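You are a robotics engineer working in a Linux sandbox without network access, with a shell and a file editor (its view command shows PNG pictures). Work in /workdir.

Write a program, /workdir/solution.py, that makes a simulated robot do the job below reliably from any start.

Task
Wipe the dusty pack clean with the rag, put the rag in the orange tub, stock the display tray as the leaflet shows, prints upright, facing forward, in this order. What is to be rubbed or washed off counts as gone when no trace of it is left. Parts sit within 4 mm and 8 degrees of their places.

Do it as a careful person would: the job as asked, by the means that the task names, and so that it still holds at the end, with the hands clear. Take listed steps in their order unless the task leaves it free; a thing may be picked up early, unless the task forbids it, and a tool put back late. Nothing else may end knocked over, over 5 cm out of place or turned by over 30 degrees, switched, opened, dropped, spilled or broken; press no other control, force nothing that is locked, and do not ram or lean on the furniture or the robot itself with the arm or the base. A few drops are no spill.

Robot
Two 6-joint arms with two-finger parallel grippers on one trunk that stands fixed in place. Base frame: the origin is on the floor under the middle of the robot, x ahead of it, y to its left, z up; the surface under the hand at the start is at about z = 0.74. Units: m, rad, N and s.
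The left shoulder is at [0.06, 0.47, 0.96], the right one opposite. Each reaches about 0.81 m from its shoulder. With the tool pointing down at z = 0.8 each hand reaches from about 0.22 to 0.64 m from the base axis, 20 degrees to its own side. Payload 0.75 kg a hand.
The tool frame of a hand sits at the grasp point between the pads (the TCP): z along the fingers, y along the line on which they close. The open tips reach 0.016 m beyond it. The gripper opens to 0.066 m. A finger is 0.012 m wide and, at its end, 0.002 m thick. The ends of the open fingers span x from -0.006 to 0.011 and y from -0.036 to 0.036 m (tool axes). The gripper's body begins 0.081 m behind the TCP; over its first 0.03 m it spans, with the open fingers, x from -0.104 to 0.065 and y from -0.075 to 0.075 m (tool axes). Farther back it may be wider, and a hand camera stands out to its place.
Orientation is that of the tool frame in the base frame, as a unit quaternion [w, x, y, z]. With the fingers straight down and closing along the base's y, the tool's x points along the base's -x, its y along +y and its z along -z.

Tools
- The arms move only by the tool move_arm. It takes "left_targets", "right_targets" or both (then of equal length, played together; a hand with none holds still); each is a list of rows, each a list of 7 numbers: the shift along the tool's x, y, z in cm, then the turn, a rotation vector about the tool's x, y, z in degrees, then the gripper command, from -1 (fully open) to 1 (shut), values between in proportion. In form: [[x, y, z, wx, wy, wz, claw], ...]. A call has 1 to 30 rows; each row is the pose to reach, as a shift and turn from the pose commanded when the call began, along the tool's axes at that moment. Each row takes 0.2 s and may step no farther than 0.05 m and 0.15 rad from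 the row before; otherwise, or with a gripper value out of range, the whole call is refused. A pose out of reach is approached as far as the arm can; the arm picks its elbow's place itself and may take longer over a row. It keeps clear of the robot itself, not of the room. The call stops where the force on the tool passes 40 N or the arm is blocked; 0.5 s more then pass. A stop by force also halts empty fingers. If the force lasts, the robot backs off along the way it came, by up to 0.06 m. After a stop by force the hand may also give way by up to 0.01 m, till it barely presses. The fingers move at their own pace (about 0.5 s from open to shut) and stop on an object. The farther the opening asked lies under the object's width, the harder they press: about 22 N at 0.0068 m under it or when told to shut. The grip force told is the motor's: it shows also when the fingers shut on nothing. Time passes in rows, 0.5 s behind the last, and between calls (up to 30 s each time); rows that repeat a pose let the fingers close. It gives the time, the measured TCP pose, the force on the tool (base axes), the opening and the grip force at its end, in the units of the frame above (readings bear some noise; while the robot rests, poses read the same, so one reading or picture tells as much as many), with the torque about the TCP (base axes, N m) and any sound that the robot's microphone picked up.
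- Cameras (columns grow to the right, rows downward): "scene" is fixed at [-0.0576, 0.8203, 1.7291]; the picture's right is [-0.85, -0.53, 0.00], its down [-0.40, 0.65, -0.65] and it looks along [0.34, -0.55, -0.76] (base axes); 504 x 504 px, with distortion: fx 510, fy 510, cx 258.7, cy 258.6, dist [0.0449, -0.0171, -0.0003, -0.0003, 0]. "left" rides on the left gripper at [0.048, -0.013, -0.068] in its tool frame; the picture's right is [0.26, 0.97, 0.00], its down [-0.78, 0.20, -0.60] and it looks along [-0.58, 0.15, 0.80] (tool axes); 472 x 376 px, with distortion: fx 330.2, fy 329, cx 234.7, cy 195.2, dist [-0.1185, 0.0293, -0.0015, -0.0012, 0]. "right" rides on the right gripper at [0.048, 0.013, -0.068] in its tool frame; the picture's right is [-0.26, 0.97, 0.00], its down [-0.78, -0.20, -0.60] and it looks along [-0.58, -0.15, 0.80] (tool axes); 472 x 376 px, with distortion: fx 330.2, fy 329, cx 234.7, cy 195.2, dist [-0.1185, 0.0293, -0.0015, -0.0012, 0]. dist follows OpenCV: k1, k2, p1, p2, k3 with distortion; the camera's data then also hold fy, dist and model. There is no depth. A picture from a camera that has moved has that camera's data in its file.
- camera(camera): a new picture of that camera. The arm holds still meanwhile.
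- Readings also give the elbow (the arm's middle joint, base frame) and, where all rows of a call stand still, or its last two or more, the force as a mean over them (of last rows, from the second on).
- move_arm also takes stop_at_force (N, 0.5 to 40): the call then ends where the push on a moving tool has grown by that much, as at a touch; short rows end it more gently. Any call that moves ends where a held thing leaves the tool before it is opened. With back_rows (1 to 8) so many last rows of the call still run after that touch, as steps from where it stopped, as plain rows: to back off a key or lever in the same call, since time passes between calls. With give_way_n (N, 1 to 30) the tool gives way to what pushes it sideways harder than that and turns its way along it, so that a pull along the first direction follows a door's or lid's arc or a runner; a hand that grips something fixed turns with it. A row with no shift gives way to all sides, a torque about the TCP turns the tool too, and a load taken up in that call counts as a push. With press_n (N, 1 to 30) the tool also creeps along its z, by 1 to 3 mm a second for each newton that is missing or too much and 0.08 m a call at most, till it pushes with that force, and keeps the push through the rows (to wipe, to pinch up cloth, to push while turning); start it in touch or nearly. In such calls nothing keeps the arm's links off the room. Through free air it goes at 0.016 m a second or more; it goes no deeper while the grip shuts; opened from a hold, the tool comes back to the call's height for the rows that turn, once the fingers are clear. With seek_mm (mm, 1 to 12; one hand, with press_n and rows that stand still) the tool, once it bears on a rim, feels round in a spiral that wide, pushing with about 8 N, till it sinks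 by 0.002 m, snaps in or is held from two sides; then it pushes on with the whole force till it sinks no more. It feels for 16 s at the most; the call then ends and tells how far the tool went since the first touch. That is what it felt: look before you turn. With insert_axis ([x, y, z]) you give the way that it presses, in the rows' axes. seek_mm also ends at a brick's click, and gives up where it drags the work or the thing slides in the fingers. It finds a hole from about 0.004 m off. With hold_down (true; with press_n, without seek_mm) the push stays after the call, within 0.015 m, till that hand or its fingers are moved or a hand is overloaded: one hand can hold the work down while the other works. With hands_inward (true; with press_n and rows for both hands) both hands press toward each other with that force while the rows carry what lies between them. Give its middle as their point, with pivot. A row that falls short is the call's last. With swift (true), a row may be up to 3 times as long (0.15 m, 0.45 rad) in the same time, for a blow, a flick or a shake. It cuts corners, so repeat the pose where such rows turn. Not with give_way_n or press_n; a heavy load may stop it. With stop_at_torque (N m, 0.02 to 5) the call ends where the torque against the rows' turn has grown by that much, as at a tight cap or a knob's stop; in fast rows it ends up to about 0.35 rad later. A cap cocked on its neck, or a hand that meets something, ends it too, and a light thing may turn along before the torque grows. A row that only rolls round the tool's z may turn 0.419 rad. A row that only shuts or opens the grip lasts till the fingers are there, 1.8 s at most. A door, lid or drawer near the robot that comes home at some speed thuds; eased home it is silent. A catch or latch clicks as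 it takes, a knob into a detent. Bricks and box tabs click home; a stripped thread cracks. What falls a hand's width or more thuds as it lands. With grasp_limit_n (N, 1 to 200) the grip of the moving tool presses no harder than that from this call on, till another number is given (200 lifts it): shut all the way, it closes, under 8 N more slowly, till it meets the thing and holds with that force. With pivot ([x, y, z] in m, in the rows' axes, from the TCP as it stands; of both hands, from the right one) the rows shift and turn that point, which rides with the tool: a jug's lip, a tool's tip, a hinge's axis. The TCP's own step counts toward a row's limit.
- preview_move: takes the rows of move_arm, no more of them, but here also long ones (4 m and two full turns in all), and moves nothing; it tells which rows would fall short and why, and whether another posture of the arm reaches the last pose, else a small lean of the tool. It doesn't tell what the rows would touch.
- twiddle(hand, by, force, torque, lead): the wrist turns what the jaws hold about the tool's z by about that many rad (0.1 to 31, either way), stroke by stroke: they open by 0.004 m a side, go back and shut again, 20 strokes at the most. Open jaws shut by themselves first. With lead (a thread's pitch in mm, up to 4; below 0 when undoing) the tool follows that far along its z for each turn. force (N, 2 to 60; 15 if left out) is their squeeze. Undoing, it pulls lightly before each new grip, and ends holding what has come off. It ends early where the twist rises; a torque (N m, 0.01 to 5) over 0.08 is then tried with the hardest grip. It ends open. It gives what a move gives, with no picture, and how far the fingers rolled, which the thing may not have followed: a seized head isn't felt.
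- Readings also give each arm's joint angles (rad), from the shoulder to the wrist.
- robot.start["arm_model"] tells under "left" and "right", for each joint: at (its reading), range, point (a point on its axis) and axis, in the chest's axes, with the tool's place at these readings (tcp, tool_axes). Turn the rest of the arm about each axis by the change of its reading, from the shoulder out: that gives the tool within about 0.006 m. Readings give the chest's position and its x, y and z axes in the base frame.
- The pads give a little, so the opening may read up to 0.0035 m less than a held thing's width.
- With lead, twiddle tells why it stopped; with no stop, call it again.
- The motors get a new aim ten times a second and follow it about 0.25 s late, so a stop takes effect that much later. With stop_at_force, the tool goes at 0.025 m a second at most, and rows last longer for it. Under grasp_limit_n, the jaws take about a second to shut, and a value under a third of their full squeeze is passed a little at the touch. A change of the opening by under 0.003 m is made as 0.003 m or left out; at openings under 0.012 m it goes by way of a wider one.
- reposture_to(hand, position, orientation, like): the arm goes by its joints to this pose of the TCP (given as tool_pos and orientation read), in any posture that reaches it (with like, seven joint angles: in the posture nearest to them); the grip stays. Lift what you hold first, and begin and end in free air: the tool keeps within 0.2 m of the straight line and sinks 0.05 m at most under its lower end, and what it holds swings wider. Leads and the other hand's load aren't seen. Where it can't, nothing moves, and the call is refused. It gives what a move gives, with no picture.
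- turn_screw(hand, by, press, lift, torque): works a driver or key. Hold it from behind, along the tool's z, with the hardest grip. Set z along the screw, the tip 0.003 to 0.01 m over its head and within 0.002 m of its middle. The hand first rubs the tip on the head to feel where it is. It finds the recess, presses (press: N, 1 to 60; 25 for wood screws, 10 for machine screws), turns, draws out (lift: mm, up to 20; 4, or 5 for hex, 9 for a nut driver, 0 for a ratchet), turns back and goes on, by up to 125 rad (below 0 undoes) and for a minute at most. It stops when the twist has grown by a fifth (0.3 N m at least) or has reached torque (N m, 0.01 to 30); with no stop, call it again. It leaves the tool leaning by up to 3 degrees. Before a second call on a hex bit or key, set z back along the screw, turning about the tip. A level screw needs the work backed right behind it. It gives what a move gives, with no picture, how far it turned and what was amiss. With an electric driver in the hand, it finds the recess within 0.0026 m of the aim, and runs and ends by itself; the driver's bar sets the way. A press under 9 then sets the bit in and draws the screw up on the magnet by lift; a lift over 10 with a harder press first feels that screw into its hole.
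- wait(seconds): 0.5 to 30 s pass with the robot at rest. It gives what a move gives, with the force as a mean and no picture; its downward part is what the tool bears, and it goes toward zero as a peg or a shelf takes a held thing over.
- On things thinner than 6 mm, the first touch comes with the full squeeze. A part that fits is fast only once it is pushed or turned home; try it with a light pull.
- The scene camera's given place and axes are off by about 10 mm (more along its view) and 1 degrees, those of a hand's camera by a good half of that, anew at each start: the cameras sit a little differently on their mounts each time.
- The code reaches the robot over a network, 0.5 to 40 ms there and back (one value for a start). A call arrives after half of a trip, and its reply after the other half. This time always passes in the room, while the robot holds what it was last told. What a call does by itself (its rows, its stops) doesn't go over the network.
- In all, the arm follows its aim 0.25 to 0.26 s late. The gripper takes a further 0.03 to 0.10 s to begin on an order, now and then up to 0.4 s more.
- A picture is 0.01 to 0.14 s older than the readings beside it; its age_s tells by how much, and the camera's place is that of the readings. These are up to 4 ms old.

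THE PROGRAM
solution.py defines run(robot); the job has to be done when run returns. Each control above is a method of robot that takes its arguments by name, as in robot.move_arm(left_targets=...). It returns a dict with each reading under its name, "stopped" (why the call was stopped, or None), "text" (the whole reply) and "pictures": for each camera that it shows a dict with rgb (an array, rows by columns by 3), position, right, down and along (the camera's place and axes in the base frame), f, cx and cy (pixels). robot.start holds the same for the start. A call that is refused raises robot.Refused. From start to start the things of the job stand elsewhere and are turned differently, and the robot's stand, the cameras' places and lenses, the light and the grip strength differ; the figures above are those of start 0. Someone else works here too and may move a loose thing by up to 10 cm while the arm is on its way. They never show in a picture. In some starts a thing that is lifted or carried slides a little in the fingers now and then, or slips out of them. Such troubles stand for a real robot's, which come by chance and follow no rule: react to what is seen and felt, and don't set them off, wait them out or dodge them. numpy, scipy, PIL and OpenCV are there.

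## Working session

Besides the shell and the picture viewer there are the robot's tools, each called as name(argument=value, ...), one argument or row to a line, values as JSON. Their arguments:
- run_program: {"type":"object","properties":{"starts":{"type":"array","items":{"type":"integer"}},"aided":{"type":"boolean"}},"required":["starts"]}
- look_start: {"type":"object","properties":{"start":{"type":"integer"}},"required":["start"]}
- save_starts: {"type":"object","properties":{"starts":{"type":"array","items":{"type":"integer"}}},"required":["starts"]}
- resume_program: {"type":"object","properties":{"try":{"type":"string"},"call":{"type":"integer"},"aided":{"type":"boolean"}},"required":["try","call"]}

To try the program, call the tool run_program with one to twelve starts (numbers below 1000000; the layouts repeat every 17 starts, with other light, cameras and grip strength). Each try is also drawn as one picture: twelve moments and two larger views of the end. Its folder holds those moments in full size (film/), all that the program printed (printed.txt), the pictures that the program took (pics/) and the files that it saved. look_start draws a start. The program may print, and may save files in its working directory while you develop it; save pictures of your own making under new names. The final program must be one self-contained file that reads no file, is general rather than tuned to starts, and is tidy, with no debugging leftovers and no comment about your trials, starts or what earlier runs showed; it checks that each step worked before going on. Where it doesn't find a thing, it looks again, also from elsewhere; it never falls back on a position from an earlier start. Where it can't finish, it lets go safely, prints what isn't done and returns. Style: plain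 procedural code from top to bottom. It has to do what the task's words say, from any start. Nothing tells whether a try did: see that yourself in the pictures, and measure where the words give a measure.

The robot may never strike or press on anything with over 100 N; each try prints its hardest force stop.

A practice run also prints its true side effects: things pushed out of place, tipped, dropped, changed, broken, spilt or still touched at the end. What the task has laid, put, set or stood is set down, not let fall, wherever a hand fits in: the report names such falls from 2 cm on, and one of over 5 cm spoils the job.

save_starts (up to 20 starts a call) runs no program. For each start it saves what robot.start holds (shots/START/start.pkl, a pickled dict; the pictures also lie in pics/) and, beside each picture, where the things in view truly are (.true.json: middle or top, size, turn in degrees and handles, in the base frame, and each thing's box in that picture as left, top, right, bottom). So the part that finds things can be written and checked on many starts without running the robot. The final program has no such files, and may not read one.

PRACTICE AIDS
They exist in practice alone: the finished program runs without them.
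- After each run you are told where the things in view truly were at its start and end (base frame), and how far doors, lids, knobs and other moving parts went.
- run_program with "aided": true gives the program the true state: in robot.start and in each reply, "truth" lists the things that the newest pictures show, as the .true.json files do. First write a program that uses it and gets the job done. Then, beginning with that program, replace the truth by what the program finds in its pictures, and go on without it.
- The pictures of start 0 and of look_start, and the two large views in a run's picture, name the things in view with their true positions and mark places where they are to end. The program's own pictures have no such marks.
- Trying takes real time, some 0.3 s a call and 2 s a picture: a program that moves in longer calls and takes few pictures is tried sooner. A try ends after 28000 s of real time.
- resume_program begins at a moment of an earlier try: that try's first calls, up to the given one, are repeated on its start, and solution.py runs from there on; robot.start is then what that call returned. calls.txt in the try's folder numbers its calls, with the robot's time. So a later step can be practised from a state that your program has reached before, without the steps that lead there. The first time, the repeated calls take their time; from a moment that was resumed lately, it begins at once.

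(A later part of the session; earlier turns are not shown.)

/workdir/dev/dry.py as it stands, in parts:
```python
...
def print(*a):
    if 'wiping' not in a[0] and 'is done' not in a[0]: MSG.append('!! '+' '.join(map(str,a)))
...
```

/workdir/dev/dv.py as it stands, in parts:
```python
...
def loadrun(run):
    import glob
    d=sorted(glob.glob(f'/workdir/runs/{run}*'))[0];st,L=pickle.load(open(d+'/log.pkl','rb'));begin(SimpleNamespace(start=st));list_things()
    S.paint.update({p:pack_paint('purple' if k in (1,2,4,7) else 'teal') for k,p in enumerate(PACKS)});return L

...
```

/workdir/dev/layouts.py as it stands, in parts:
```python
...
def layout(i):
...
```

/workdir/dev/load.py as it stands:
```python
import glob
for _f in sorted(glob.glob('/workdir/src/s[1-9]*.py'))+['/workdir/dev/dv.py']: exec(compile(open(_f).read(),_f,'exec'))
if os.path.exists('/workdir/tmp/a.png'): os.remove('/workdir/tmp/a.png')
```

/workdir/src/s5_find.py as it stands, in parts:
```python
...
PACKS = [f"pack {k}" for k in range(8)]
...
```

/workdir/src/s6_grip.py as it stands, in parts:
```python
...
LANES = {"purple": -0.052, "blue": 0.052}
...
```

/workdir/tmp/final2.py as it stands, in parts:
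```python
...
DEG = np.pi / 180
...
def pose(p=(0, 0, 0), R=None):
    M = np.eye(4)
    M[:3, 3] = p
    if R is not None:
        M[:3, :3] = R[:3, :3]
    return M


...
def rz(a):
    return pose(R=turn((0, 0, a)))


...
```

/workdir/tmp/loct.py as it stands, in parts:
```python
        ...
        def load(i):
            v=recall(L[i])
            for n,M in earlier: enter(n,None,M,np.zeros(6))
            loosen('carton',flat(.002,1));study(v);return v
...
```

```bash
cd /workdir && cat dev/hook.py dev/full.py; for d in runs/038*; do tail -3 $d/printed.txt | cut -c1-400; done; cat src/s2_shapes.py
```

```text
# dev: log every picture, dump at exit
_snap=snap
def snap(camera):
    v=_snap(camera)
    if LOG: LOG[-1]['after']=LOG[-1].get('after') or None
    keep(v,sys._getframe(1).f_code.co_name+'<'+sys._getframe(2).f_code.co_name);return v
_lock=lock_on
def lock_on(view,mem,least,spans=None):
    r=_lock(view,mem,least,spans);name=mem[0] if mem else None
    if LOG and LOG[-1]['picture'] is view.picture:
        LOG[-1].setdefault('locks',[]).append((name,round(r)))
        if r: LOG[-1]['mem']=remember()
    return r
TN={'tray':'display tray','blue rack':0,'purple rack':0,'tub':0,'sign':'red sign','blue ticket':'blue price ticket','purple ticket':'purple price ticket'}
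def errors(tag=''):
    r=S.robot.camera(camera='scene');T=truths(r);out=[]
    for n,k in TN.items():
        if (k or n) in TRUE:
            M=where(n);t=TRUE[k or n];c=apply(M,(0,0,{'sign':.075}.get(n,.03)));out.append(f"{n[:8]} {((c[:2]-t.get('centre',t.get('top'))[:2])*1000).round()} {wrap(yaw_of(M)-t['yaw']*DEG)/DEG:.0f}")
    P=np.array([t['centre'] for t in T if 'pack' in t['name']])
    if len(P): out.append('packs '+str([round(norm(P-where(p)[:3,3],axis=1).min()*1000) for p in PACKS]))
    print(tag,f"t={S.reply['t']:.0f} n={len(LOG)} cpu={time.process_time():.0f}",' | '.join(out))

NOTES=open('notes.txt','w');T0=time.time()
def note(tag,*a):
    print(f"[{S.reply['t']:.0f}s r{time.time()-T0:.0f} n{len(LOG)} c{getattr(S.robot,'n',0)}] {tag}",*[np.round(v*1000,1) if isinstance(v,float) else v for v in a],f"| op {S.opening['left']*1000:.1f} {S.opening['right']*1000:.1f}",file=NOTES,flush=True)
_print=print
def print(*a,**k):
    if 'file' not in k and hasattr(S,'reply'): note('!!',*map(str,a));_print(f'n{len(LOG)}',*a,**k)
    else: _print(*a,**k)
class Counted:
    def __init__(s,r): s.r=r;s.n=0;s.start=r.start;s.Refused=r.Refused
    def __getattr__(s,k):
        f=getattr(s.r,k)
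        def g(**kw): s.n+=1;return f(**kw)
        return g
def checkpoint(tag):
    d={k:v for k,v in vars(S).items() if k!='robot'};pickle.dump((d,S.robot.n,S.robot.start),open(f'/workdir/tmp/ck_{tag}.pkl','wb'));print('CHECKPOINT',tag,S.robot.n)
def reload(tag,robot):
    d,n,st=pickle.load(open(f'/workdir/tmp/ck_{tag}.pkl','rb'));S.robot=Counted(robot);S.robot.n=n;S.robot.start=st
    begin(S.robot);list_things();forms={k:t.form for k,t in S.things.items()};vars(S).update(d)
    for k,t in S.things.items(): t.form=forms[k]

_run=run
NO=int(os.getcwd().split('start')[-1]) if 'start' in os.getcwd() else 5000
class Done(Exception): pass
if NO<1000:
    def wipe(): pass
    def put_rag_away(): pass
elif NO<2000:
    def draw_tray_near():
        note('idle');S.robot.wait(seconds=10);note('idle');S.robot.wait(seconds=10);note('idle')
        for a,d in ((25,25),(5,30)):
            M=where(DUSTY)
            if aim_camera('right',apply(M,(0,0,.012)),.15,slant(yaw_of(M)+(90+a)*DEG,d)): confirm(snap('right'),'carton')
        raise Done
def final_truth():
    T=[t for c in ('scene',) for t in S.robot.camera(camera=c).get('truth',[])]
    P=lambda t:pose(t.get('centre',t.get('top')))@rz(t['yaw']*DEG)
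    tr=[t for t in T if t['name']=='display tray']
    if not tr: return
    I=inv(P(tr[0])@shift(z=-.0272));out=[]
    seats=[shift(x,0,.003)@slot(k) for x in LANES.values() for k in range(4)]+[shift(x,0,.0302) for x in LANES.values()]+[shift(x/1000,y/1000,.0345+(.075 if n=='sign' else .03)) for n,(x,y) in SOCKETS.items()]
    for t in T:
        if any(w in t['name'] for w in('pack','rack','sign','price')):
            M=I@P(t);d=min((M[:3,3]-s[:3,3] for s in seats),key=norm)*1000;out.append(f"{t['name'].split()[-1][:2]}{norm(d):.1f}"+(f"({d[0]:+.0f}{d[1]:+.0f}{d[2]:+.0f}/{yaw_of(M)/DEG:.0f}/{t['tilt']})" if norm(d)>2.5 else '') if norm(d)<30 else t['name'].split()[-1][:2]+'?')
    _print(*out);note('final',*out)
def run(robot):
    try: _run(Counted(robot))
    except Done: pass
    except Exception as e:
        import traceback;note('crash',traceback.format_exc());print('CRASH',repr(e),[f.name for f in traceback.extract_tb(e.__traceback__)][2:])
    finally: final_truth();note('end',f'cpu {time.process_time():.0f}');dump()
n168 plug_card: Trouble: the sign does not go in
n197 The job is done.
pa2.7(+1+2+2/-1/73) ra2.4 pa2.6(-0+2+2/-1/73) pa2.7(-1+2+2/-1/73) pa3.5(-3+1+2/-1/73) ti1.9 ra2.1 pa3.4(-2+1+2/-0/73) pa2.3 pa3.0(-2+1+2/-0/73) pa2.9(-2+1+2/-0/73) ti1.3 si3.1(+1+3+1/-0/3)
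n46 set_rack: Moved: purple rack
n157 The job is done.
pa2.3 ra2.0 pa2.4 pa2.3 pa3.1(-2+1+2/-0/73) ti1.2 ra1.4 pa2.9(-2+1+2/-0/73) pa2.6(-1+1+2/-0/73) pa2.2 pa2.6(-1+1+2/-0/73) ti1.1 si1.1
n146 The job is done.
pa2.2 ra1.8 pa2.5 pa2.3 pa2.2 ti1.2 ra0.6 pa2.5(-1-1+2/0/73) pa2.2 pa2.3 pa2.4 ti1.2 si1.6
n120 stock_pack: Dropped: left
n169 The job is done.
pa2.3 ra1.5 pa2.3 pa2.2 pa2.4 ti0.8 ra0.5 pa2.0 pa2.1 pa2.1 pa2.1 ti1.1 si1.9
n148 The job is done.
pa3.0(-2+0+2/0/73) ra1.5 pa2.1 pa2.8(-2+0+2/0/73) pa3.0(-2+0+2/0/73) ti0.8 ra2.2 pa2.0 pa2.2 pa2.1 pa2.2 ti0.7 si1.2
n155 The job is done.
pa3.3(-2+1+2/0/73) ra2.3 pa2.5(-1+1+2/0/73) pa3.1(-2+1+2/0/73) pa3.3(-2+1+2/0/73) ti0.8 ra1.3 pa2.0 pa3.7(-3+0+2/1/73) pa3.2(-2+0+2/1/73) pa2.7(-2+0+2/1/73) ti1.4 si1.2
n148 The job is done.
pa2.4 ra2.7(+0+3+0/-0/0) pa2.4 pa2.3 pa2.7(-1+2+2/-0/73) ti1.1 ra1.5 pa2.1 pa2.4 pa2.3 pa2.2 ti1.2 si0.8
n42 draw_tray_near: Moved: tray
n167 The job is done.
pa2.1 ra1.5 pa2.8(+2+1+2/-0/73) pa3.0(-2+1+2/-0/73) pa2.5(-0+2+2/-0/73) ti2.1 ra0.7 pa2.7(-2+0+2/-0/73) pa2.2 pa2.2 pa2.1 ti1.6 si1.5
n149 The job is done.
pa3.2(-0+2+2/0/73) ra3.3(-1+3+0/0/0) pa3.5(-2+2+2/0/73) pa3.7(-2+2+2/0/73) pa4.5(-3+2+2/0/73) ti1.9 ra1.3 pa3.0(-2+0+2/0/73) pa2.3 pa2.5(-1+0+2/0/73) pa2.7(-2+0+2/0/73) ti2.2 si1.0
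n151 The job is done.
pa2.2 ra1.4 pa2.4 pa2.6(-2+1+2/0/73) pa2.3 ti1.1 ra1.6 pa2.2 pa2.3 pa2.3 pa2.3 ti1.0 si0.7
n161 The job is done.
pa2.8(-0+2+2/-0/73) ra2.1 pa2.8(-0+2+2/-0/73) pa3.0(-2+2+2/-0/73) pa2.9(-1+2+2/-0/73) ti1.5 ra1.9 pa3.3(-2+1+2/-0/73) pa2.8(-1+1+2/-0/73) pa2.9(-2+1+2/-0/73) pa3.1(-2+1+2/-0/73) ti1.4 si0.8
n165 The job is done.
pa2.7(+1+2+2/-0/73) ra2.4 pa2.6(-0+2+2/-0/73) pa2.7(-1+2+2/-0/73) pa2.6(-1+2+2/-0/73) ti0.8 ra0.8 pa2.1 pa2.0 pa2.0 pa2.1 ti1.3 si2.9(-0+3+1/-0/3)

# ---------------------------------------------------------------- shapes, as convex parts in mm

def box(x0, x1, y0, y1, z0, z1):
    return [(x, y, z) for x in (x0, x1) for y in (y0, y1) for z in (z0, z1)]


def rounded(a, b, r, z):
    return [(sx * (a - r + r * np.cos(t)), sy * (b - r + r * np.sin(t)), z)
            for sx in (-1, 1) for sy in (-1, 1) for t in np.linspace(0, np.pi / 2, 4)]


def planes_of(parts):
    planes = [np.unique(ConvexHull(part).equations.round(7), axis=0) for part in parts]
    most = max(len(p) for p in planes)
    return np.array([np.vstack([p] + [p[:1]] * (most - len(p))) for p in planes])


def shape(colour, outlined, plain=(), step=4.0, **traits):
    """A shape whose outlined parts have that colour; plain parts only hide and block.

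    A search looks for the sought parts: strict is what a gap in their colour costs, apart what
    that colour round them costs. The arms keep clear of the solid parts; the hiding parts hide other things.
    What is printed does not show edge on."""
    traits = {"sought": outlined, "strict": 1.0, "apart": 1.0, "printed": False, "slack": 0.0005,
              "solid": [*outlined, *plain], "hiding": [*outlined, *plain], **traits}
    outlined, plain, sought, solid, hiding = (
        [np.array(part, float) / 1000 for part in parts]
        for parts in (outlined, plain, traits.pop("sought"), traits.pop("solid"), traits.pop("hiding")))
    points, along, face1, face2 = edge_samples(outlined, step / 1000)
    corners = np.vstack(solid)
    middle = (corners.min(0) + corners.max(0)) / 2
    return SimpleNamespace(colour=colour, outlined=outlined, planes=planes_of(outlined + plain), sought=sought,
                           points=points, along=along, face1=face1, face2=face2, solid=planes_of(solid),
                           hiding=planes_of(hiding), middle=middle, radius=norm(corners - middle, axis=1).max(),
                           skin=np.vstack([corners, edge_samples(solid, 0.015)[0]]), **traits)


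def edge_samples(parts, step):
    """Points along the parts' edges, with each edge's direction and the normals of its two faces."""
    samples = []
    for corners in parts:
        hull = ConvexHull(corners)
        for face, (triangle, neighbours) in enumerate(zip(hull.simplices, hull.neighbors)):
            for k, other in enumerate(neighbours):
                n1, n2 = hull.equations[face, :3], hull.equations[other, :3]
                a, b = corners[triangle[k - 1]], corners[triangle[k - 2]]
                count = round(norm(b - a) / step)
                if other > face and n1 @ n2 < 0.9999:
                    samples += [(a + (b - a) * (i + 0.5) / count, unit(b - a), n1, n2) for i in range(count)]
    return np.reshape(samples, (-1, 4, 3)).transpose(1, 0, 2)


def finger_parts(side):
    def section(z):
        t = (16 - z) / 46
        return [(x, side * y, z) for x in (-1.5 - 16 * t, 8.6 + 9.3 * t) for y in (4.3 * t, 1.6 + 20 * t)]
    return [section(16) + section(-24)], [section(-24) + section(-62)]


def rack_parts(x=0):
    parts = [box(x - 48, x + 48, -86, 85.5, 0, 2), box(x - 48, x - 46.5, -79, 79, 0, 33),
             box(x + 46.5, x + 48, -79, 79, 0, 33)]
    profile = ((-4.5, 0), (6.6, 0), (-4.5, 10), (5.4, 47), (19.2, 47), (10.2, 54.3), (16.8, 54.3))
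    for fin in range(5):
        parts.append([(x + dx, 36 * fin - 81.4 + y, z) for dx in (-44.3, 44.3) for y, z in profile])
    return parts


SOCKETS = {"purple ticket": (-52, -112.3), "blue ticket": (52, -112.3), "sign": (0, 112.3)}


def walls(a, b, thick, height):
    return [box(*sorted((s * a, s * (a - thick))), -b, b, 0, height) for s in (-1, 1)] + [
        box(-a, a, *sorted((s * b, s * (b - thick))), 0, height) for s in (-1, 1)]


def tray_shape():
    rim = sum((rounded(121.5 - inset, 107.5 - inset, 12.6 - inset, z)
               for inset, z in ((0.6, 47.8), (0, 49.8), (0.3, 52.9), (3.7, 55))), [])
    sockets = [box(x - 12, x + 12, y - 4.3, y + 4.3, 31.2, 54.4) for x, y in SOCKETS.values()]
    body = rounded(103, 87.8, 4, 0) + rounded(113, 97.8, 7, 48)
    return shape("grey", [rim] + sockets, [body], apart=3, solid=walls(121.5, 107.5, 11, 55) + sockets,
                 hiding=walls(121.5, 107.5, 10, 55))


def tub_shape():
    body = rounded(73, 73, 14, 0) + rounded(77.5, 77.5, 17.7, 5) + rounded(79.2, 79.2, 17.7, 37)
    return shape("orange", [body], solid=walls(79, 79, 3, 37))


def pack_shape():
    """A pillow pack, known by the stripes on its two crinkled seals and the band across its front."""
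    stripes = (  # y and z of each stripe's middle, and the slopes of its y along x and z
        (-0.8, 58.3, -0.22, -0.17), (-0.7, 59.8, 0.14, -0.05), (0.3, 60.0, 0.06, 0.14),
        (2.0, 58.7, 0.01, 0.11), (1.1, 58.9, -0.1, 0.06), (-0.3, 58.6, -0.05, -0.13),
        (-1.3, -58.1, -0.03, 0.18), (-0.9, -58.7, -0.06, 0.02), (-0.5, -58.4, 0.09, -0.02),
        (-0.7, -58.7, -0.07, 0.01), (0.3, -59.2, -0.01, 0.05), (-0.6, -59.2, -0.1, -0.06))
    corners = [(dx - 0.564 * dz, dy, dz) for dx in (-3.9, 3.9) for dy in (-0.3, 0.3) for dz in (-3.9, 3.9)]
    prints = [[(13.78 * (k % 6) - 31.9 + dx, y + dy + along * dx + up * dz, z + dz) for dx, dy, dz in corners]
              for k, (y, z, along, up) in enumerate(stripes)]
    band = ((-43.2, -1.6), (-30, -7.7), (-15, -7.3), (15, -7.1), (30, -7.8), (43.2, -1.1))
    for ends in zip(band, band[1:]):
        prints.append([(x, y + dy, z + 0.121 * x) for x, y in ends for dy in (-0.8, -0.3) for z in (-17.0, 8.9)])
    crackers = [(r * np.cos(t), y, r * np.sin(t)) for t in np.arange(10) * np.pi / 5
                for r, y in ((42, -1), (42, 3), (27, -5.5), (30, 7))]
    pillow = box(-43, 43, -1, 1, -62, 62) + box(-28, 28, -9, 9, -38, 38)
    return shape("print", prints, [crackers], 5, sought=prints[:6], strict=0.3,
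                 printed=True, slack=0.0006, solid=[pillow],
                 hiding=[*prints[12:], crackers, box(-43, 43, -1, 1, 54.5, 63)])


def card_shape(colour, half_width, bottom, top):
    """A sign or a ticket: a plate on a flat stem."""
    return shape(colour, [box(-half_width, half_width, -1.5, 1.5, bottom, top), box(-9, 9, -1.5, 1.5, 0, bottom)],
                 step=3, strict=0.3, slack=0.0008)


def label_shape():
    """A ticket known by its white label, for where its outline is lost against the racks."""
    plate = [box(-28, 28, -1.4, 1.5, 25, 60), box(-9, 9, -1.4, 1.5, 0, 25)]
    return shape("label", [box(-23.3, 23.3, -1.6, -1.5, 28.5, 55)], plate, 2, printed=True)


def leaflet_shape():
    sheet = [(x, y + dy, z) for x in (-210, 210) for dy in (0, 2) for y, z in ((0, 0), (134, 265))]
    return shape("white", [sheet], step=12, strict=0.4, solid=[sheet + box(-210, 210, 130, 134, 0, 2)])


def stand_shape():
    """The robot's own stand and the feet of its arms, in the base frame; the arms refuse to come close to them."""
    def parts(more):
        feet = [[(60 + (78 + more) * np.cos(t), y + (78 + more) * np.sin(t), z) for t in np.arange(8) * np.pi / 4
                 for z in (835, 990)] for y in (-470, 470)]
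        return [box(-200, 172 + more, -620, 620, 600, 835 + more)] + feet

    return shape(None, [], parts(0), solid=parts(14))


# ---------------------------------------------------------------- paint: colour, side (-1 front), points, weight

def dabs(colour, side, x, z, depth, weight=1.0):
    return colour, side, np.c_[x, np.full(len(x), side * depth), z] / 1000, weight


def pack_paint(ink):
    across = np.arange(-33, 34, 13.2)
    x, z = grid(np.arange(-32, 33, 16), (-33, -24, -8, 4, 16, 32)).T
    disc = np.hypot(x, z) < 38
    bare = disc & (abs(z + 4) > 15)
    return [*(dabs(ink, side, *grid(across + 2.5, (-58.8, 59.2)).T, 0, 2) for side in (-1, 1)),
            dabs(ink, -1, *grid(across, (-11, 3)).T, 7),
            dabs("pale", -1, x[bare], z[bare], 6, 0.7), dabs("pale", 1, x[disc], z[disc], 7, 0.6)]


def card_paint(ink, label, half_width, bottom, top):
    x, z = grid(np.r_[np.linspace(2.5 - half_width, half_width - 2.5, 6), -6, 6],
                np.r_[np.linspace(3, bottom - 6, 4), np.linspace(bottom + 2, top - 2.5, 5)]).T
    card = (z > bottom) | (abs(x) < 9)
    inner = (abs(x) < half_width - 5) & (z > bottom + 4) & (z < top - 5)
    return [dabs(ink, -1, x[card & ~inner], z[card & ~inner], 1.5), dabs(label, -1, x[inner], z[inner], 1.5),
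            dabs(ink, 1, x[card], z[card], 1.5)]
```

```bash
cd /workdir && cat > tmp/bias2.py <<'E'
exec(open('/workdir/dev/load.py').read())
P=lambda t:pose(t.get('centre',t.get('top')))@rz(t['yaw']*DEG)
for d in sorted(glob.glob('/workdir/runs/'+sys.argv[1]+'*')):
    L=loadrun(d.split('/')[-1]);last={};out=[]
    for i,e in enumerate(L):
        T={t['name']:t for t in e['reply'].get('truth',[])}
        if 'display tray' not in T: continue
        I=inv(P(T['display tray']))
        for n in ('purple rack','blue rack'):
            if n in T and e['mem'][2][n]['parent']=='tray':
                v=((I@P(T[n]))[:2,3]-(LANES[n.split()[0]],0))*1000
                npk=sum(e['mem'][2][p]['parent']==n for p in PACKS)
                if n not in last or abs(v-last[n]).max()>.8: out.append(f"{n[0]}{npk}@{i}:{e['tag'][:12] if 'tag' in e else ''}({v[0]:+.1f},{v[1]:+.1f})");last[n]=v
    print(d[-4:],' '.join(out))
E
python tmp/bias2.py 038; grep -h "pack down" runs/038*/notes.txt | awk '{print}' | head -40; grep -n "def slot" -A6 src/*.py
```

```text
7015 p0@66:rests<set_ra(-0.7,-1.5) b0@77:rests<set_ra(-0.6,-1.9) p0@85:watch_tray<i(-0.4,-0.1) p2@94:rests<insert(-0.2,+1.3) p2@101:watch_tray<i(-1.0,+0.7) p4@114:rests<insert(-0.8,+2.1) b0@120:watch_tray<i(-0.4,-0.5) b1@131:watch_tray<i(-1.0,+0.3) b4@153:rests<insert(-1.5,+1.2) b4@158:watch_tray<p(-0.7,+1.7) b4@159:watch_tray<p(-1.3,+2.5)
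7022 p0@58:rests<set_ra(-1.2,-1.3) b0@69:rests<set_ra(-0.8,+0.4) p0@77:watch_tray<i(-1.1,+0.7) p1@85:watch_tray<i(-1.0,+1.7) b0@110:watch_tray<i(-0.8,+1.4) b1@118:watch_tray<i(-0.7,+2.4) p4@155:watch_tray<p(-0.0,+1.6) b4@155:watch_tray<p(+0.2,+1.4) p4@156:rests<plug_c(-1.0,+1.7)
7023 p0@47:rests<set_ra(-0.5,-0.3) b0@58:rests<set_ra(+0.6,-0.7) p0@68:watch_tray<i(-0.7,+1.7) b1@108:watch_tray<i(+0.5,+0.3) p4@137:watch_tray<p(-1.7,+1.5) b4@137:watch_tray<p(-0.5,+0.2) p4@144:watch_tray<p(-0.7,+1.7) b4@144:watch_tray<p(+0.5,+0.3)
7026 p0@52:rests<set_ra(-1.1,-1.1) b0@63:rests<set_ra(-0.7,+0.4) p0@71:watch_tray<i(-1.8,+0.8) p2@80:rests<insert(-0.9,+1.1) p3@93:rests<insert(-1.3,+2.0) b0@108:watch_tray<i(-1.1,+1.3) b2@117:rests<insert(-0.5,+2.6) b2@131:watch_tray<i(-0.2,+1.7) p4@153:look<check(-0.1,+1.5) b4@153:look<check(+0.2,+0.4)
7027 p0@49:rests<set_ra(-0.0,+0.1) p0@59:watch_tray<s(-1.0,+0.1) b0@60:rests<set_ra(-1.0,-1.1) p1@76:watch_tray<i(-1.0,+1.1) b0@100:watch_tray<i(-1.0,+0.9) b4@140:rests<plug_c(-1.0,+1.9)
7028 p0@49:rests<set_ra(-1.0,+1.0) b0@60:rests<set_ra(+0.0,-1.0) p0@68:watch_tray<i(-1.0,+2.0) p3@96:watch_tray<i(-1.0,+3.0) b0@104:watch_tray<i(+0.0,+0.0) b1@112:watch_tray<i(-1.0,+1.0) p4@138:watch_tray<p(-1.0,+2.0) p4@145:watch_tray<p(+0.0,+3.0) b4@145:watch_tray<p(+0.0,+1.0) p4@153:watch_tray<p(-1.0,+2.1) b4@153:watch_tray<p(-1.0,+0.9)
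7031 p0@48:rests<set_ra(+0.5,+1.6) b0@59:rests<set_ra(+0.3,-0.5) b0@102:watch_tray<i(+1.1,+1.6) b1@110:watch_tray<i(+0.1,+1.5) p4@140:rests<plug_c(+0.4,+2.6) p4@146:watch_tray<p(+0.5,+1.6) p4@147:rests<plug_c(+0.4,+2.6)
7032 p0@60:rests<set_ra(-0.1,-1.7) p0@70:watch_tray<s(+0.8,-1.4) b0@71:rests<set_ra(-0.1,-1.5) p0@79:watch_tray<i(+0.1,+1.5) b1@126:watch_tray<i(-0.6,+0.5)
7033 p0@52:rests<set_ra(-2.0,+0.1) p0@62:watch_tray<s(-1.0,+0.1) b0@63:rests<set_ra(-1.0,-0.2) p0@71:watch_tray<i(-1.1,+2.1) b0@103:watch_tray<i(-1.0,+0.8) b1@111:watch_tray<i(-1.0,+1.8) p4@133:watch_tray<p(-1.1,+3.1) b4@133:watch_tray<p(-1.0,+0.9)
7035 p0@49:rests<set_ra(+0.1,-2.6) b0@60:rests<set_ra(+0.1,+0.6) p0@69:watch_tray<i(-0.1,-0.6) p2@78:rests<insert(-0.2,+0.4) p3@86:rests<insert(-0.2,+1.4) b1@102:rests<insert(+0.0,+1.6) b1@109:watch_tray<i(-1.0,+1.6) p4@142:watch_tray<p(-1.2,+1.3) p4@150:rests<plug_c(-0.2,+1.4) b4@150:rests<plug_c(+0.0,+1.6)
7036 p0@53:rests<set_ra(-0.8,-0.2) b0@64:rests<set_ra(-1.1,-0.4) p0@72:watch_tray<i(-0.5,+2.0) b0@108:watch_tray<i(-0.5,+0.8) b3@138:watch_tray<i(-0.8,+1.8) p4@145:watch_tray<p(-1.5,+1.7) p4@152:watch_tray<p(-0.5,+2.0)
7037 p0@53:rests<set_ra(-1.2,+1.5) b0@64:rests<set_ra(-1.0,-1.4) p0@73:watch_tray<i(-0.7,+2.8) b0@109:watch_tray<i(-0.5,-0.1) b1@118:watch_tray<i(-0.4,+2.2) b2@119:rests<insert(+0.4,+0.3) b2@126:watch_tray<i(-0.0,+1.3)
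[469s r968 n86 c262] pack down [-0.4 -0.8  1.9 -0.  -0.   0.4] | op 65.9 18.2
[555s r1051 n94 c297] pack down [-0.6 -0.3  1.3  0.1 -0.2  0.2] | op 65.7 17.5
[645s r1142 n102 c337] pack down [ 0.5 -0.4  1.2  0.2  0.1  0.3] | op 65.9 17.6
[777s r1271 n114 c395] pack down [-0.5 -0.5  1.2  0.3 -0.5  0.1] | op 65.7 17.6
[873s r1371 n123 c441] pack down [-0.7 -0.5  1.1  0.   0.2  0.1] | op 65.9 17.4
[968s r1472 n132 c486] pack down [-1.5 -0.9  1.3 -0.3  0.1  0.3] | op 65.9 17.4
[1052s r1569 n140 c525] pack down [-0.7 -0.2  1.5 -0.5 -0.2 -0.1] | op 65.9 17.5
[1176s r1702 n153 c587] pack down [-0.7  0.1  1.6 -0.5 -0.  -0.1] | op 65.9 17.4
[395s r855 n78 c224] pack down [-0.2 -0.8  0.6 -0.6 -0.3  0.2] | op 65.9 18.4
[475s r935 n86 c260] pack down [ 1.1  0.   0.2 -0.3 -0.1  0.4] | op 65.9 17.6
[556s r1014 n94 c297] pack down [ 0.1 -0.2  0.5 -0.1 -0.1  0.4] | op 65.9 17.6
[642s r1095 n102 c334] pack down [ 0.1  0.3  0.3 -0.1 -0.1  0.7] | op 65.5 17.6
[725s r1178 n111 c374] pack down [-1.2 -0.3  0.2 -0.4 -0.   0.3] | op 65.9 17.6
[805s r1259 n119 c410] pack down [ 0.9  0.  -0.3 -0.3 -0.3  0.3] | op 65.9 17.6
[894s r1346 n127 c449] pack down [-0.9 -0.2  0.9 -0.  -0.2  0.1] | op 65.9 17.6
[977s r1430 n135 c487] pack down [-0.8 -0.4 -0.  -0.1 -0.4  0.2] | op 65.9 17.6
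[356s r869 n69 c207] pack down [-0.7 -1.3  0.8 -0.7  0.2  0.3] | op 66.0 18.3
[436s r952 n77 c243] pack down [-1.4 -1.2 -0.3 -0.  -0.3  0.5] | op 66.0 18.0
[517s r1031 n85 c277] pack down [-0.1 -0.9  0.4 -0.3 -0.2  0.3] | op 66.0 17.7
[600s r1112 n93 c315] pack down [-0.3 -0.8  1.2 -0.   0.1  0.1] | op 65.7 17.7
[681s r1193 n101 c355] pack down [-0.5 -1.2  1.2 -0.3 -0.3  0.1] | op 65.7 17.7
[768s r1281 n109 c396] pack down [-0.5 -1.4  0.7 -0.5  0.   0.6] | op 65.4 17.7
[854s r1370 n117 c435] pack down [-1.3 -1.5  0.3 -0.3  0.   0.5] | op 65.4 17.7
[935s r1452 n125 c471] pack down [-0.5 -1.5  1.  -0.   0.1  0.4] | op 66.0 17.7
[378s r936 n72 c213] pack down [-1.1 -1.7  0.5 -0.3 -0.1  0.4] | op 66.0 18.3
[467s r1022 n80 c255] pack down [ 0.1 -1.5  0.4 -0.2 -0.2  0.5] | op 65.8 17.5
[598s r1156 n93 c318] pack down [ 0.4 -0.2 -0.1 -0.2 -0.1  0.4] | op 66.0 17.5
[688s r1245 n101 c356] pack down [ 0.5  0.1  1.1 -0.4  0.1  0.2] | op 65.5 17.8
[774s r1333 n109 c396] pack down [ 0.8 -1.   0.7 -0.6  0.1 -0.1] | op 65.5 17.5
[859s r1421 n117 c433] pack down [ 0.1 -1.5  0.1 -0.7 -0.   0.3] | op 66.0 17.8
[1025s r1607 n132 c500] pack down [-0.1 -1.7 -0.2  0.1 -0.3 -0.5] | op 65.8 17.8
[1146s r1735 n143 c554] pack down [ 0.8 -1.9  2.9 -0.5  0.1 -0.1] | op 65.5 17.5
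[359s r883 n69 c201] pack down [-1.3 -2.   0.9 -0.3 -0.3  0.5] | op 66.1 18.2
[440s r963 n77 c240] pack down [ 0.7 -1.3  1.   0.  -0.2  0.4] | op 66.1 17.5
[522s r1040 n85 c279] pack down [-1.6 -1.8  0.7  0.3  0.1  0.7] | op 66.1 17.5
[608s r1126 n93 c320] pack down [-1.4 -1.1  0.3 -0.  -0.   0.5] | op 65.8 17.1
[689s r1206 n101 c360] pack down [ 1.2 -0.8  0.3 -0.1 -0.1  0.2] | op 66.1 17.5
[768s r1287 n109 c397] pack down [-0.1 -0.5  0.1  0.  -0.1  0.2] | op 65.8 17.8
[857s r1374 n117 c439] pack down [-0.1 -1.   0.8 -0.3 -0.1  0.3] | op 65.5 17.5
[943s r1468 n126 c482] pack down [ 1.6 -1.1  2.9 -0.2 -0.   0.2] | op 66.1 17.5
src/s5_find.py:26:def slot(k, x=0.0):
src/s5_find.py-27-    """How a pack rests in the k-th slot from the front of a rack, or of the carton's lane at x."""
src/s5_find.py-28-    return shift(x, 0.036 * k - 0.0444, 0.0622) @ rx(-15.5 * DEG)
src/s5_find.py-29-
src/s5_find.py-30-
src/s5_find.py-31-def holder(name):
src/s5_find.py-32-    return shift(CARDS[name][0] / 1000, 0, 0.015)
```

```bash
cd /workdir && grep -h -E "rack down|rests (purple|blue) rack" runs/038*/notes.txt | cut -d']' -f2- | cut -c1-150 | paste - - | sed 's/| op [0-9. ]*//g; s/\[(.*)\]//' | head -30; grep -h "rests pack" runs/038*/notes.txt | sed 's/.*)\] //; s/|.*//' | tr -d '[]' | python -c "
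import sys,numpy as np
a=np.array([[float(x) for x in l.split()] for l in sys.stdin]);print('rests pack',a.mean(0).round(2),a.std(0).round(2))"; grep -h "pack down" runs/038*/notes.txt | sed 's/.*down //; s/|.*//' | tr -d '[]' | python -c "
import sys,numpy as np
a=np.array([[float(x) for x in l.split()] for l in sys.stdin]);print('pack down',a.mean(0).round(2),a.std(0).round(2))"
```

```text
 rack down [-0.8 -0.4 -0.   0.6  0.4  0.3] 	 rests purple rack  [ 0.4 -3.2  0.   0.   0.  -0.5] 
 rack down [ 0.7  0.8 -1.5  0.7  0.3  0.3] 	 rests blue rack  [ 0.3 -0.9  0.   0.   0.  -0.5] 
 rack down [-0.5  1.7  2.   1.5  0.4 -0.3] 	 rests purple rack  [-1.   0.2  0.  -0.  -0.   0.1] 
 rack down [-0.6  2.1  1.6  1.5  0.9 -0. ] 	 rests blue rack  [-0.6  0.6  0.  -0.   0.   0. ] 
 rack down [-1.4  0.8 -0.9 -0.1  0.1 -0.4] 	 rests purple rack  [-0.8  0.7  0.   0.  -0.  -0.4] 
 rack down [-0.3  0.5  0.1  0.6  0.4 -0. ] 	 rests blue rack  [ 0.1 -0.4  0.   0.  -0.  -0.5] 
 rack down [-0.7  0.6 -0.5  0.3  0.3  0.1] 	 rests purple rack  [-0.2  0.2  0.   0.   0.  -0.2] 
 rack down [-0.4  1.7  0.5  1.5 -0.1  0.3] 	 rests blue rack  [-0.6 -0.1  0.   0.   0.  -0.2] 
 rack down [-1.2  1.1  2.5  1.2  0.9  0.7] 	 rests purple rack  [ 0.2 -0.4  0.  -0.   0.   0.6] 
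 rack down [-1.2  1.8  1.7  1.6  0.8 -0.1] 	 rests blue rack  [-0.5  0.3  0.  -0.   0.   0.2] 
 rack down [ 0.3  3.1  1.1  1.1  0.5 -0.1] 	 rests purple rack  [-0.7  0.9  0.   0.   0.   0.3] 
 rack down [ 0.1  0.2  0.7  0.5 -0.1 -0. ] 	 rests blue rack  [ 0.6 -0.6  0.   0.  -0.   0.5] 
 rack down [ 0.2  2.6  1.2  0.9  0.3 -1.2] 	 rests purple rack  [ 0.9  2.7  0.   0.   0.  -0.3] 
 rack down [-0.9  2.   1.7  1.4 -0.   0.5] 	 rests blue rack  [-0.2 -1.   0.   0.  -0.   0.1] 
 rack down [0.6 0.6 0.5 0.6 0.3 0.1] 	 rests purple rack  [1.3 0.  0.  0.  0.  0. ] 
 rack down [-0.5  0.1  0.2  0.5  0.3  0.1] 	 rests blue rack  [-1.1 -0.9  0.   0.   0.  -0.3] 
 rack down [-1.3  2.4  2.1  1.2  0.6  0.2] 	 rests purple rack  [-0.3  0.9  0.   0.   0.   0.2] 
 rack down [-0.7  0.3  0.3  0.7 -0.4  0.2] 	 rests blue rack  [-0.4 -0.7  0.   0.   0.   0.2] 
 rack down [-0.6 -0.1 -0.4  0.3  0.1  0.6] 	 rests purple rack  [ 0.2 -0.9  0.  -0.   0.   0.4] 
 rack down [-0.6  1.2 -0.2  0.4  0.   0.8] 	 rests blue rack  [-0.8  0.4  0.  -0.   0.  -0.2] 
 rack down [-0.6  1.5  0.1  0.2  0.3 -0.1] 	 rests purple rack  [-0.8  1.1  0.   0.   0.  -0.2] 
 rack down [-1.   0.7 -0.2  0.3  0.4  0.1] 	 rests blue rack  [-0.2  0.7  0.   0.   0.  -0.2] 
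 rack down [-0.9  1.6  0.3  0.2  0.1 -0.3] 	 rests purple rack  [-0.8  1.3  0.   0.   0.  -0.1] 
 rack down [ 0.7  1.1  0.2  2.  -0.7  0.7] 	 rests blue rack  [ 0.2 -1.5  0.   0.   0.  -0. ] 
rests pack [-0.51 -0.87 -0.42  0.4  -0.22 -0.11] [0.64 0.32 0.29 0.16 0.09 0.23]
pack down [-0.37 -0.81  0.86 -0.27 -0.02  0.26] [0.72 0.52 0.67 0.26 0.19 0.22]
```

```bash
cd /workdir && grep -l -E "Moved" runs/*/printed.txt | while read f; do echo $(dirname $f | sed 's/runs.//') $(grep -o -E "[a-z_]+: Moved: [a-z ]+" $f | sort | uniq -c | tr -s ' ' | tr '\n' ';'); done; ls runs/038_start7022 runs/037*7015 2>/dev/null | head -30
```

```text
015_start1
021_start11
021_start15
021_start16
021_start22
021_start24
023_start39 1 stock_pack: Moved: carton;
023_start47 1 set_rack: Moved: purple rack;
024_start41 1 set_rack: Moved: purple rack; 1 stock_pack: Moved: carton;
024_start56 5 stock_pack: Moved: carton;
026_start2008 1 wipe: Moved: carton;
026_start2019 1 wipe: Moved: carton;
028_start2019 1 wipe: Moved: carton;
034_start6002 1 set_rack: Moved: purple rack;
034_start6004 1 set_rack: Moved: blue rack;
034_start6009 3 wipe: Moved: carton;
035_start6009 1 put_rag_away: Moved: tub; 1 wipe: Moved: carton;
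037_start7017 1 set_rack: Moved: purple rack;
037_start7019 1 set_rack: Moved: purple rack;
038_start7015 1 set_rack: Moved: purple rack;
038_start7022 1 set_rack: Moved: purple rack;
038_start7032 1 draw_tray_near: Moved: tray;
runs/037_start7015:
calls.txt
film
film.png
pics
printed.txt
solution.py

runs/038_start7022:
calls.txt
film
film.png
log.pkl
notes.txt
pics
printed.txt
solution.py
```

```bash
cd /workdir && cat > tmp/moves.py <<'E'
exec(open('/workdir/dev/load.py').read())
for r in '021_start11 021_start15 021_start16 021_start22 021_start24 023_start47 024_start41 038_start7015 038_start7022 038_start7032'.split():
    try: L=loadrun(r)
    except Exception as e: print(r,'x',e);continue
    last={};out=[]
    for i,e in enumerate(L):
        for t in e['reply'].get('truth',[]):
            n=t['name']
            if n in('purple rack','blue rack','display tray'):
                c=np.array(t.get('centre',t.get('top')))
                if n in last and c[2]<.775 and last[n][2]<.775 and .03<norm(c-last[n][:3])<.12 and len(out)<3: out.append(f"{n[:6]}@{i} {last[n][:2]}->{c[:2]} d={norm(c-last[n][:3]):.3f} yaw {last[n][3]:.0f}->{t['yaw']}")
                last[n]=np.r_[c,t['yaw']]
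    print(r,out)
E
python tmp/moves.py; cat dev/layouts.py | head -30; python - <<'E'
exec(open('/workdir/dev/layouts.py').read())
for i in range(17):
    o=layout(i);print(i,{k[:6]:tuple(round(float(x),2) for x in v) for k,v in o.items() if 'rack' in k or 'tray' in k})
E
```

```text
021_start11 ['displa@26 [ 0.56 -0.01]->[0.52 0.  ] d=0.045 yaw -90->-122.0']
021_start15 []
021_start16 ['displa@28 [0.52 0.  ]->[0.49 0.  ] d=0.032 yaw -90->-116.0', 'displa@141 [0.49 0.  ]->[ 0.52 -0.01] d=0.032 yaw -116->-93.0', 'blue r@141 [ 0.47 -0.04]->[ 0.52 -0.06] d=0.052 yaw -116->-93.0']
021_start22 ['displa@26 [0.52 0.01]->[0.49 0.  ] d=0.031 yaw -82->-111.0', 'displa@124 [0.49 0.  ]->[0.52 0.01] d=0.033 yaw -111->-85.0', 'blue r@124 [ 0.47 -0.05]->[ 0.53 -0.04] d=0.056 yaw -111->-85.0']
021_start24 []
023_start47 ['purple@28 [ 0.61 -0.47]->[ 0.69 -0.49] d=0.091 yaw 118->117.0']
024_start41 ['purple@31 [ 0.63 -0.51]->[ 0.54 -0.49] d=0.090 yaw -103->-103.0']
038_start7015 ['displa@43 [ 0.56 -0.01]->[0.52 0.01] d=0.049 yaw -90->-125.0', 'purple@50 [ 0.56 -0.48]->[ 0.62 -0.52] d=0.074 yaw -58->-58.0', 'displa@182 [0.52 0.01]->[ 0.56 -0.02] d=0.054 yaw -125->-92.0']
038_start7022 ['purple@45 [ 0.42 -0.51]->[ 0.49 -0.53] d=0.067 yaw 107->107.0']
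038_start7032 ['displa@41 [ 0.56 -0.01]->[ 0.5  -0.02] d=0.062 yaw -90->-90.0', 'displa@46 [ 0.5  -0.02]->[ 0.47 -0.02] d=0.030 yaw -90->-104.0']
import json,numpy as np
def layout(i):
    T={}
    for c in ['scene','left','right']:
        for t in json.load(open(f'/workdir/shots/{i}/pics/000_{c}.true.json'))['things']: T[t['name']]=t
    o={k:(*t.get('centre',t.get('top'))[:2],t.get('yaw',0)) for k,t in T.items()}
    x,y,a=o['dusty pack'];c,s=np.cos(np.radians(a)),np.sin(np.radians(a))
    o['carton']=(x-(c*.05+s*.0444),y-(s*.05-c*.0444),a)
    return o
0 {'displa': (0.44, -0.08, -83.0), 'purple': (0.47, -0.57, -155.0), 'new sw': (0.57, 0.13, -88.0), 'blue r': (0.49, -0.31, -105.0), 'new sa': (0.57, 0.23, -88.0), 'teal t': (0.4, 0.78, -90.0)}
1 {'displa': (0.42, -0.09, -86.0), 'purple': (0.42, -0.51, 107.0), 'new sw': (0.58, 0.15, -82.0), 'blue r': (0.47, -0.32, 86.0), 'new sa': (0.56, 0.25, -82.0)}
2 {'displa': (0.44, -0.04, -98.0), 'purple': (0.55, -0.49, -155.0), 'new sw': (0.56, 0.17, -91.0), 'blue r': (0.48, -0.25, -87.0), 'new sa': (0.57, 0.27, -91.0)}
3 {'displa': (0.43, -0.12, -90.0), 'purple': (0.59, -0.56, 102.0), 'new sw': (0.58, 0.07, -89.0), 'blue r': (0.46, -0.37, 134.0), 'new sa': (0.58, 0.17, -89.0)}
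4 {'displa': (0.47, -0.1, -90.0), 'purple': (0.53, -0.56, -108.0), 'new sw': (0.61, 0.1, -96.0), 'blue r': (0.57, -0.33, -178.0), 'new sa': (0.62, 0.2, -96.0)}
5 {'displa': (0.52, 0.01, -82.0), 'purple': (0.59, -0.42, 168.0), 'new sw': (0.66, 0.22, -90.0), 'blue r': (0.6, -0.22, -98.0), 'new sa': (0.66, 0.32, -90.0)}
6 {'displa': (0.46, -0.07, -91.0), 'purple': (0.46, -0.45, 105.0), 'new sw': (0.57, 0.17, -91.0), 'blue r': (0.45, -0.27, -95.0), 'new sa': (0.57, 0.27, -91.0)}
7 {'displa': (0.47, -0.11, -90.0), 'purple': (0.63, -0.51, -103.0), 'new sw': (0.67, 0.14, -96.0), 'blue r': (0.55, -0.36, -100.0), 'new sa': (0.68, 0.24, -96.0)}
8 {'displa': (0.5, -0.1, -98.0), 'purple': (0.57, -0.54, -49.0), 'new sw': (0.63, 0.11, -86.0), 'blue r': (0.56, -0.35, -87.0), 'new sa': (0.62, 0.21, -86.0)}
9 {'displa': (0.36, -0.15, -179.0), 'purple': (0.48, -0.6, 52.0), 'new sw': (0.58, 0.07, -90.0), 'blue r': (0.47, -0.42, 84.0), 'new sa': (0.58, 0.17, -90.0)}
10 {'displa': (0.46, -0.15, -96.0), 'purple': (0.59, -0.59, 110.0), 'new sw': (0.57, 0.08, -83.0), 'blue r': (0.43, -0.4, -91.0), 'new sa': (0.56, 0.18, -83.0), 'teal t': (0.4, 0.73, -90.0)}
11 {'displa': (0.56, -0.01, -90.0), 'purple': (0.64, -0.41, -27.0), 'new sw': (0.67, 0.23, -85.0), 'blue r': (0.66, -0.23, -102.0), 'new sa': (0.67, 0.33, -85.0)}
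12 {'displa': (0.46, -0.09, -86.0), 'purple': (0.53, -0.45, -15.0), 'new sw': (0.56, 0.15, -93.0), 'blue r': (0.47, -0.29, -91.0), 'new sa': (0.57, 0.25, -93.0)}
13 {'displa': (0.44, -0.09, -90.0), 'purple': (0.61, -0.47, 118.0), 'new sw': (0.62, 0.14, -93.0), 'blue r': (0.55, -0.29, -95.0), 'new sa': (0.63, 0.24, -93.0), 'teal t': (0.45, 0.78, -90.0)}
14 {'displa': (0.44, -0.06, -93.0), 'purple': (0.47, -0.48, -179.0), 'new sw': (0.58, 0.16, -86.0), 'blue r': (0.48, -0.27, -77.0), 'new sa': (0.57, 0.26, -86.0)}
15 {'displa': (0.56, -0.18, -91.0), 'purple': (0.68, -0.49, 95.0), 'new sw': (0.67, 0.1, -91.0), 'blue r': (0.57, -0.37, -90.0), 'new sa': (0.67, 0.2, -91.0)}
16 {'displa': (0.52, 0.0, -90.0), 'purple': (0.7, -0.39, 166.0), 'new sw': (0.68, 0.2, -86.0), 'blue r': (0.6, -0.2, -76.0), 'new sa': (0.67, 0.29, -86.0)}
```

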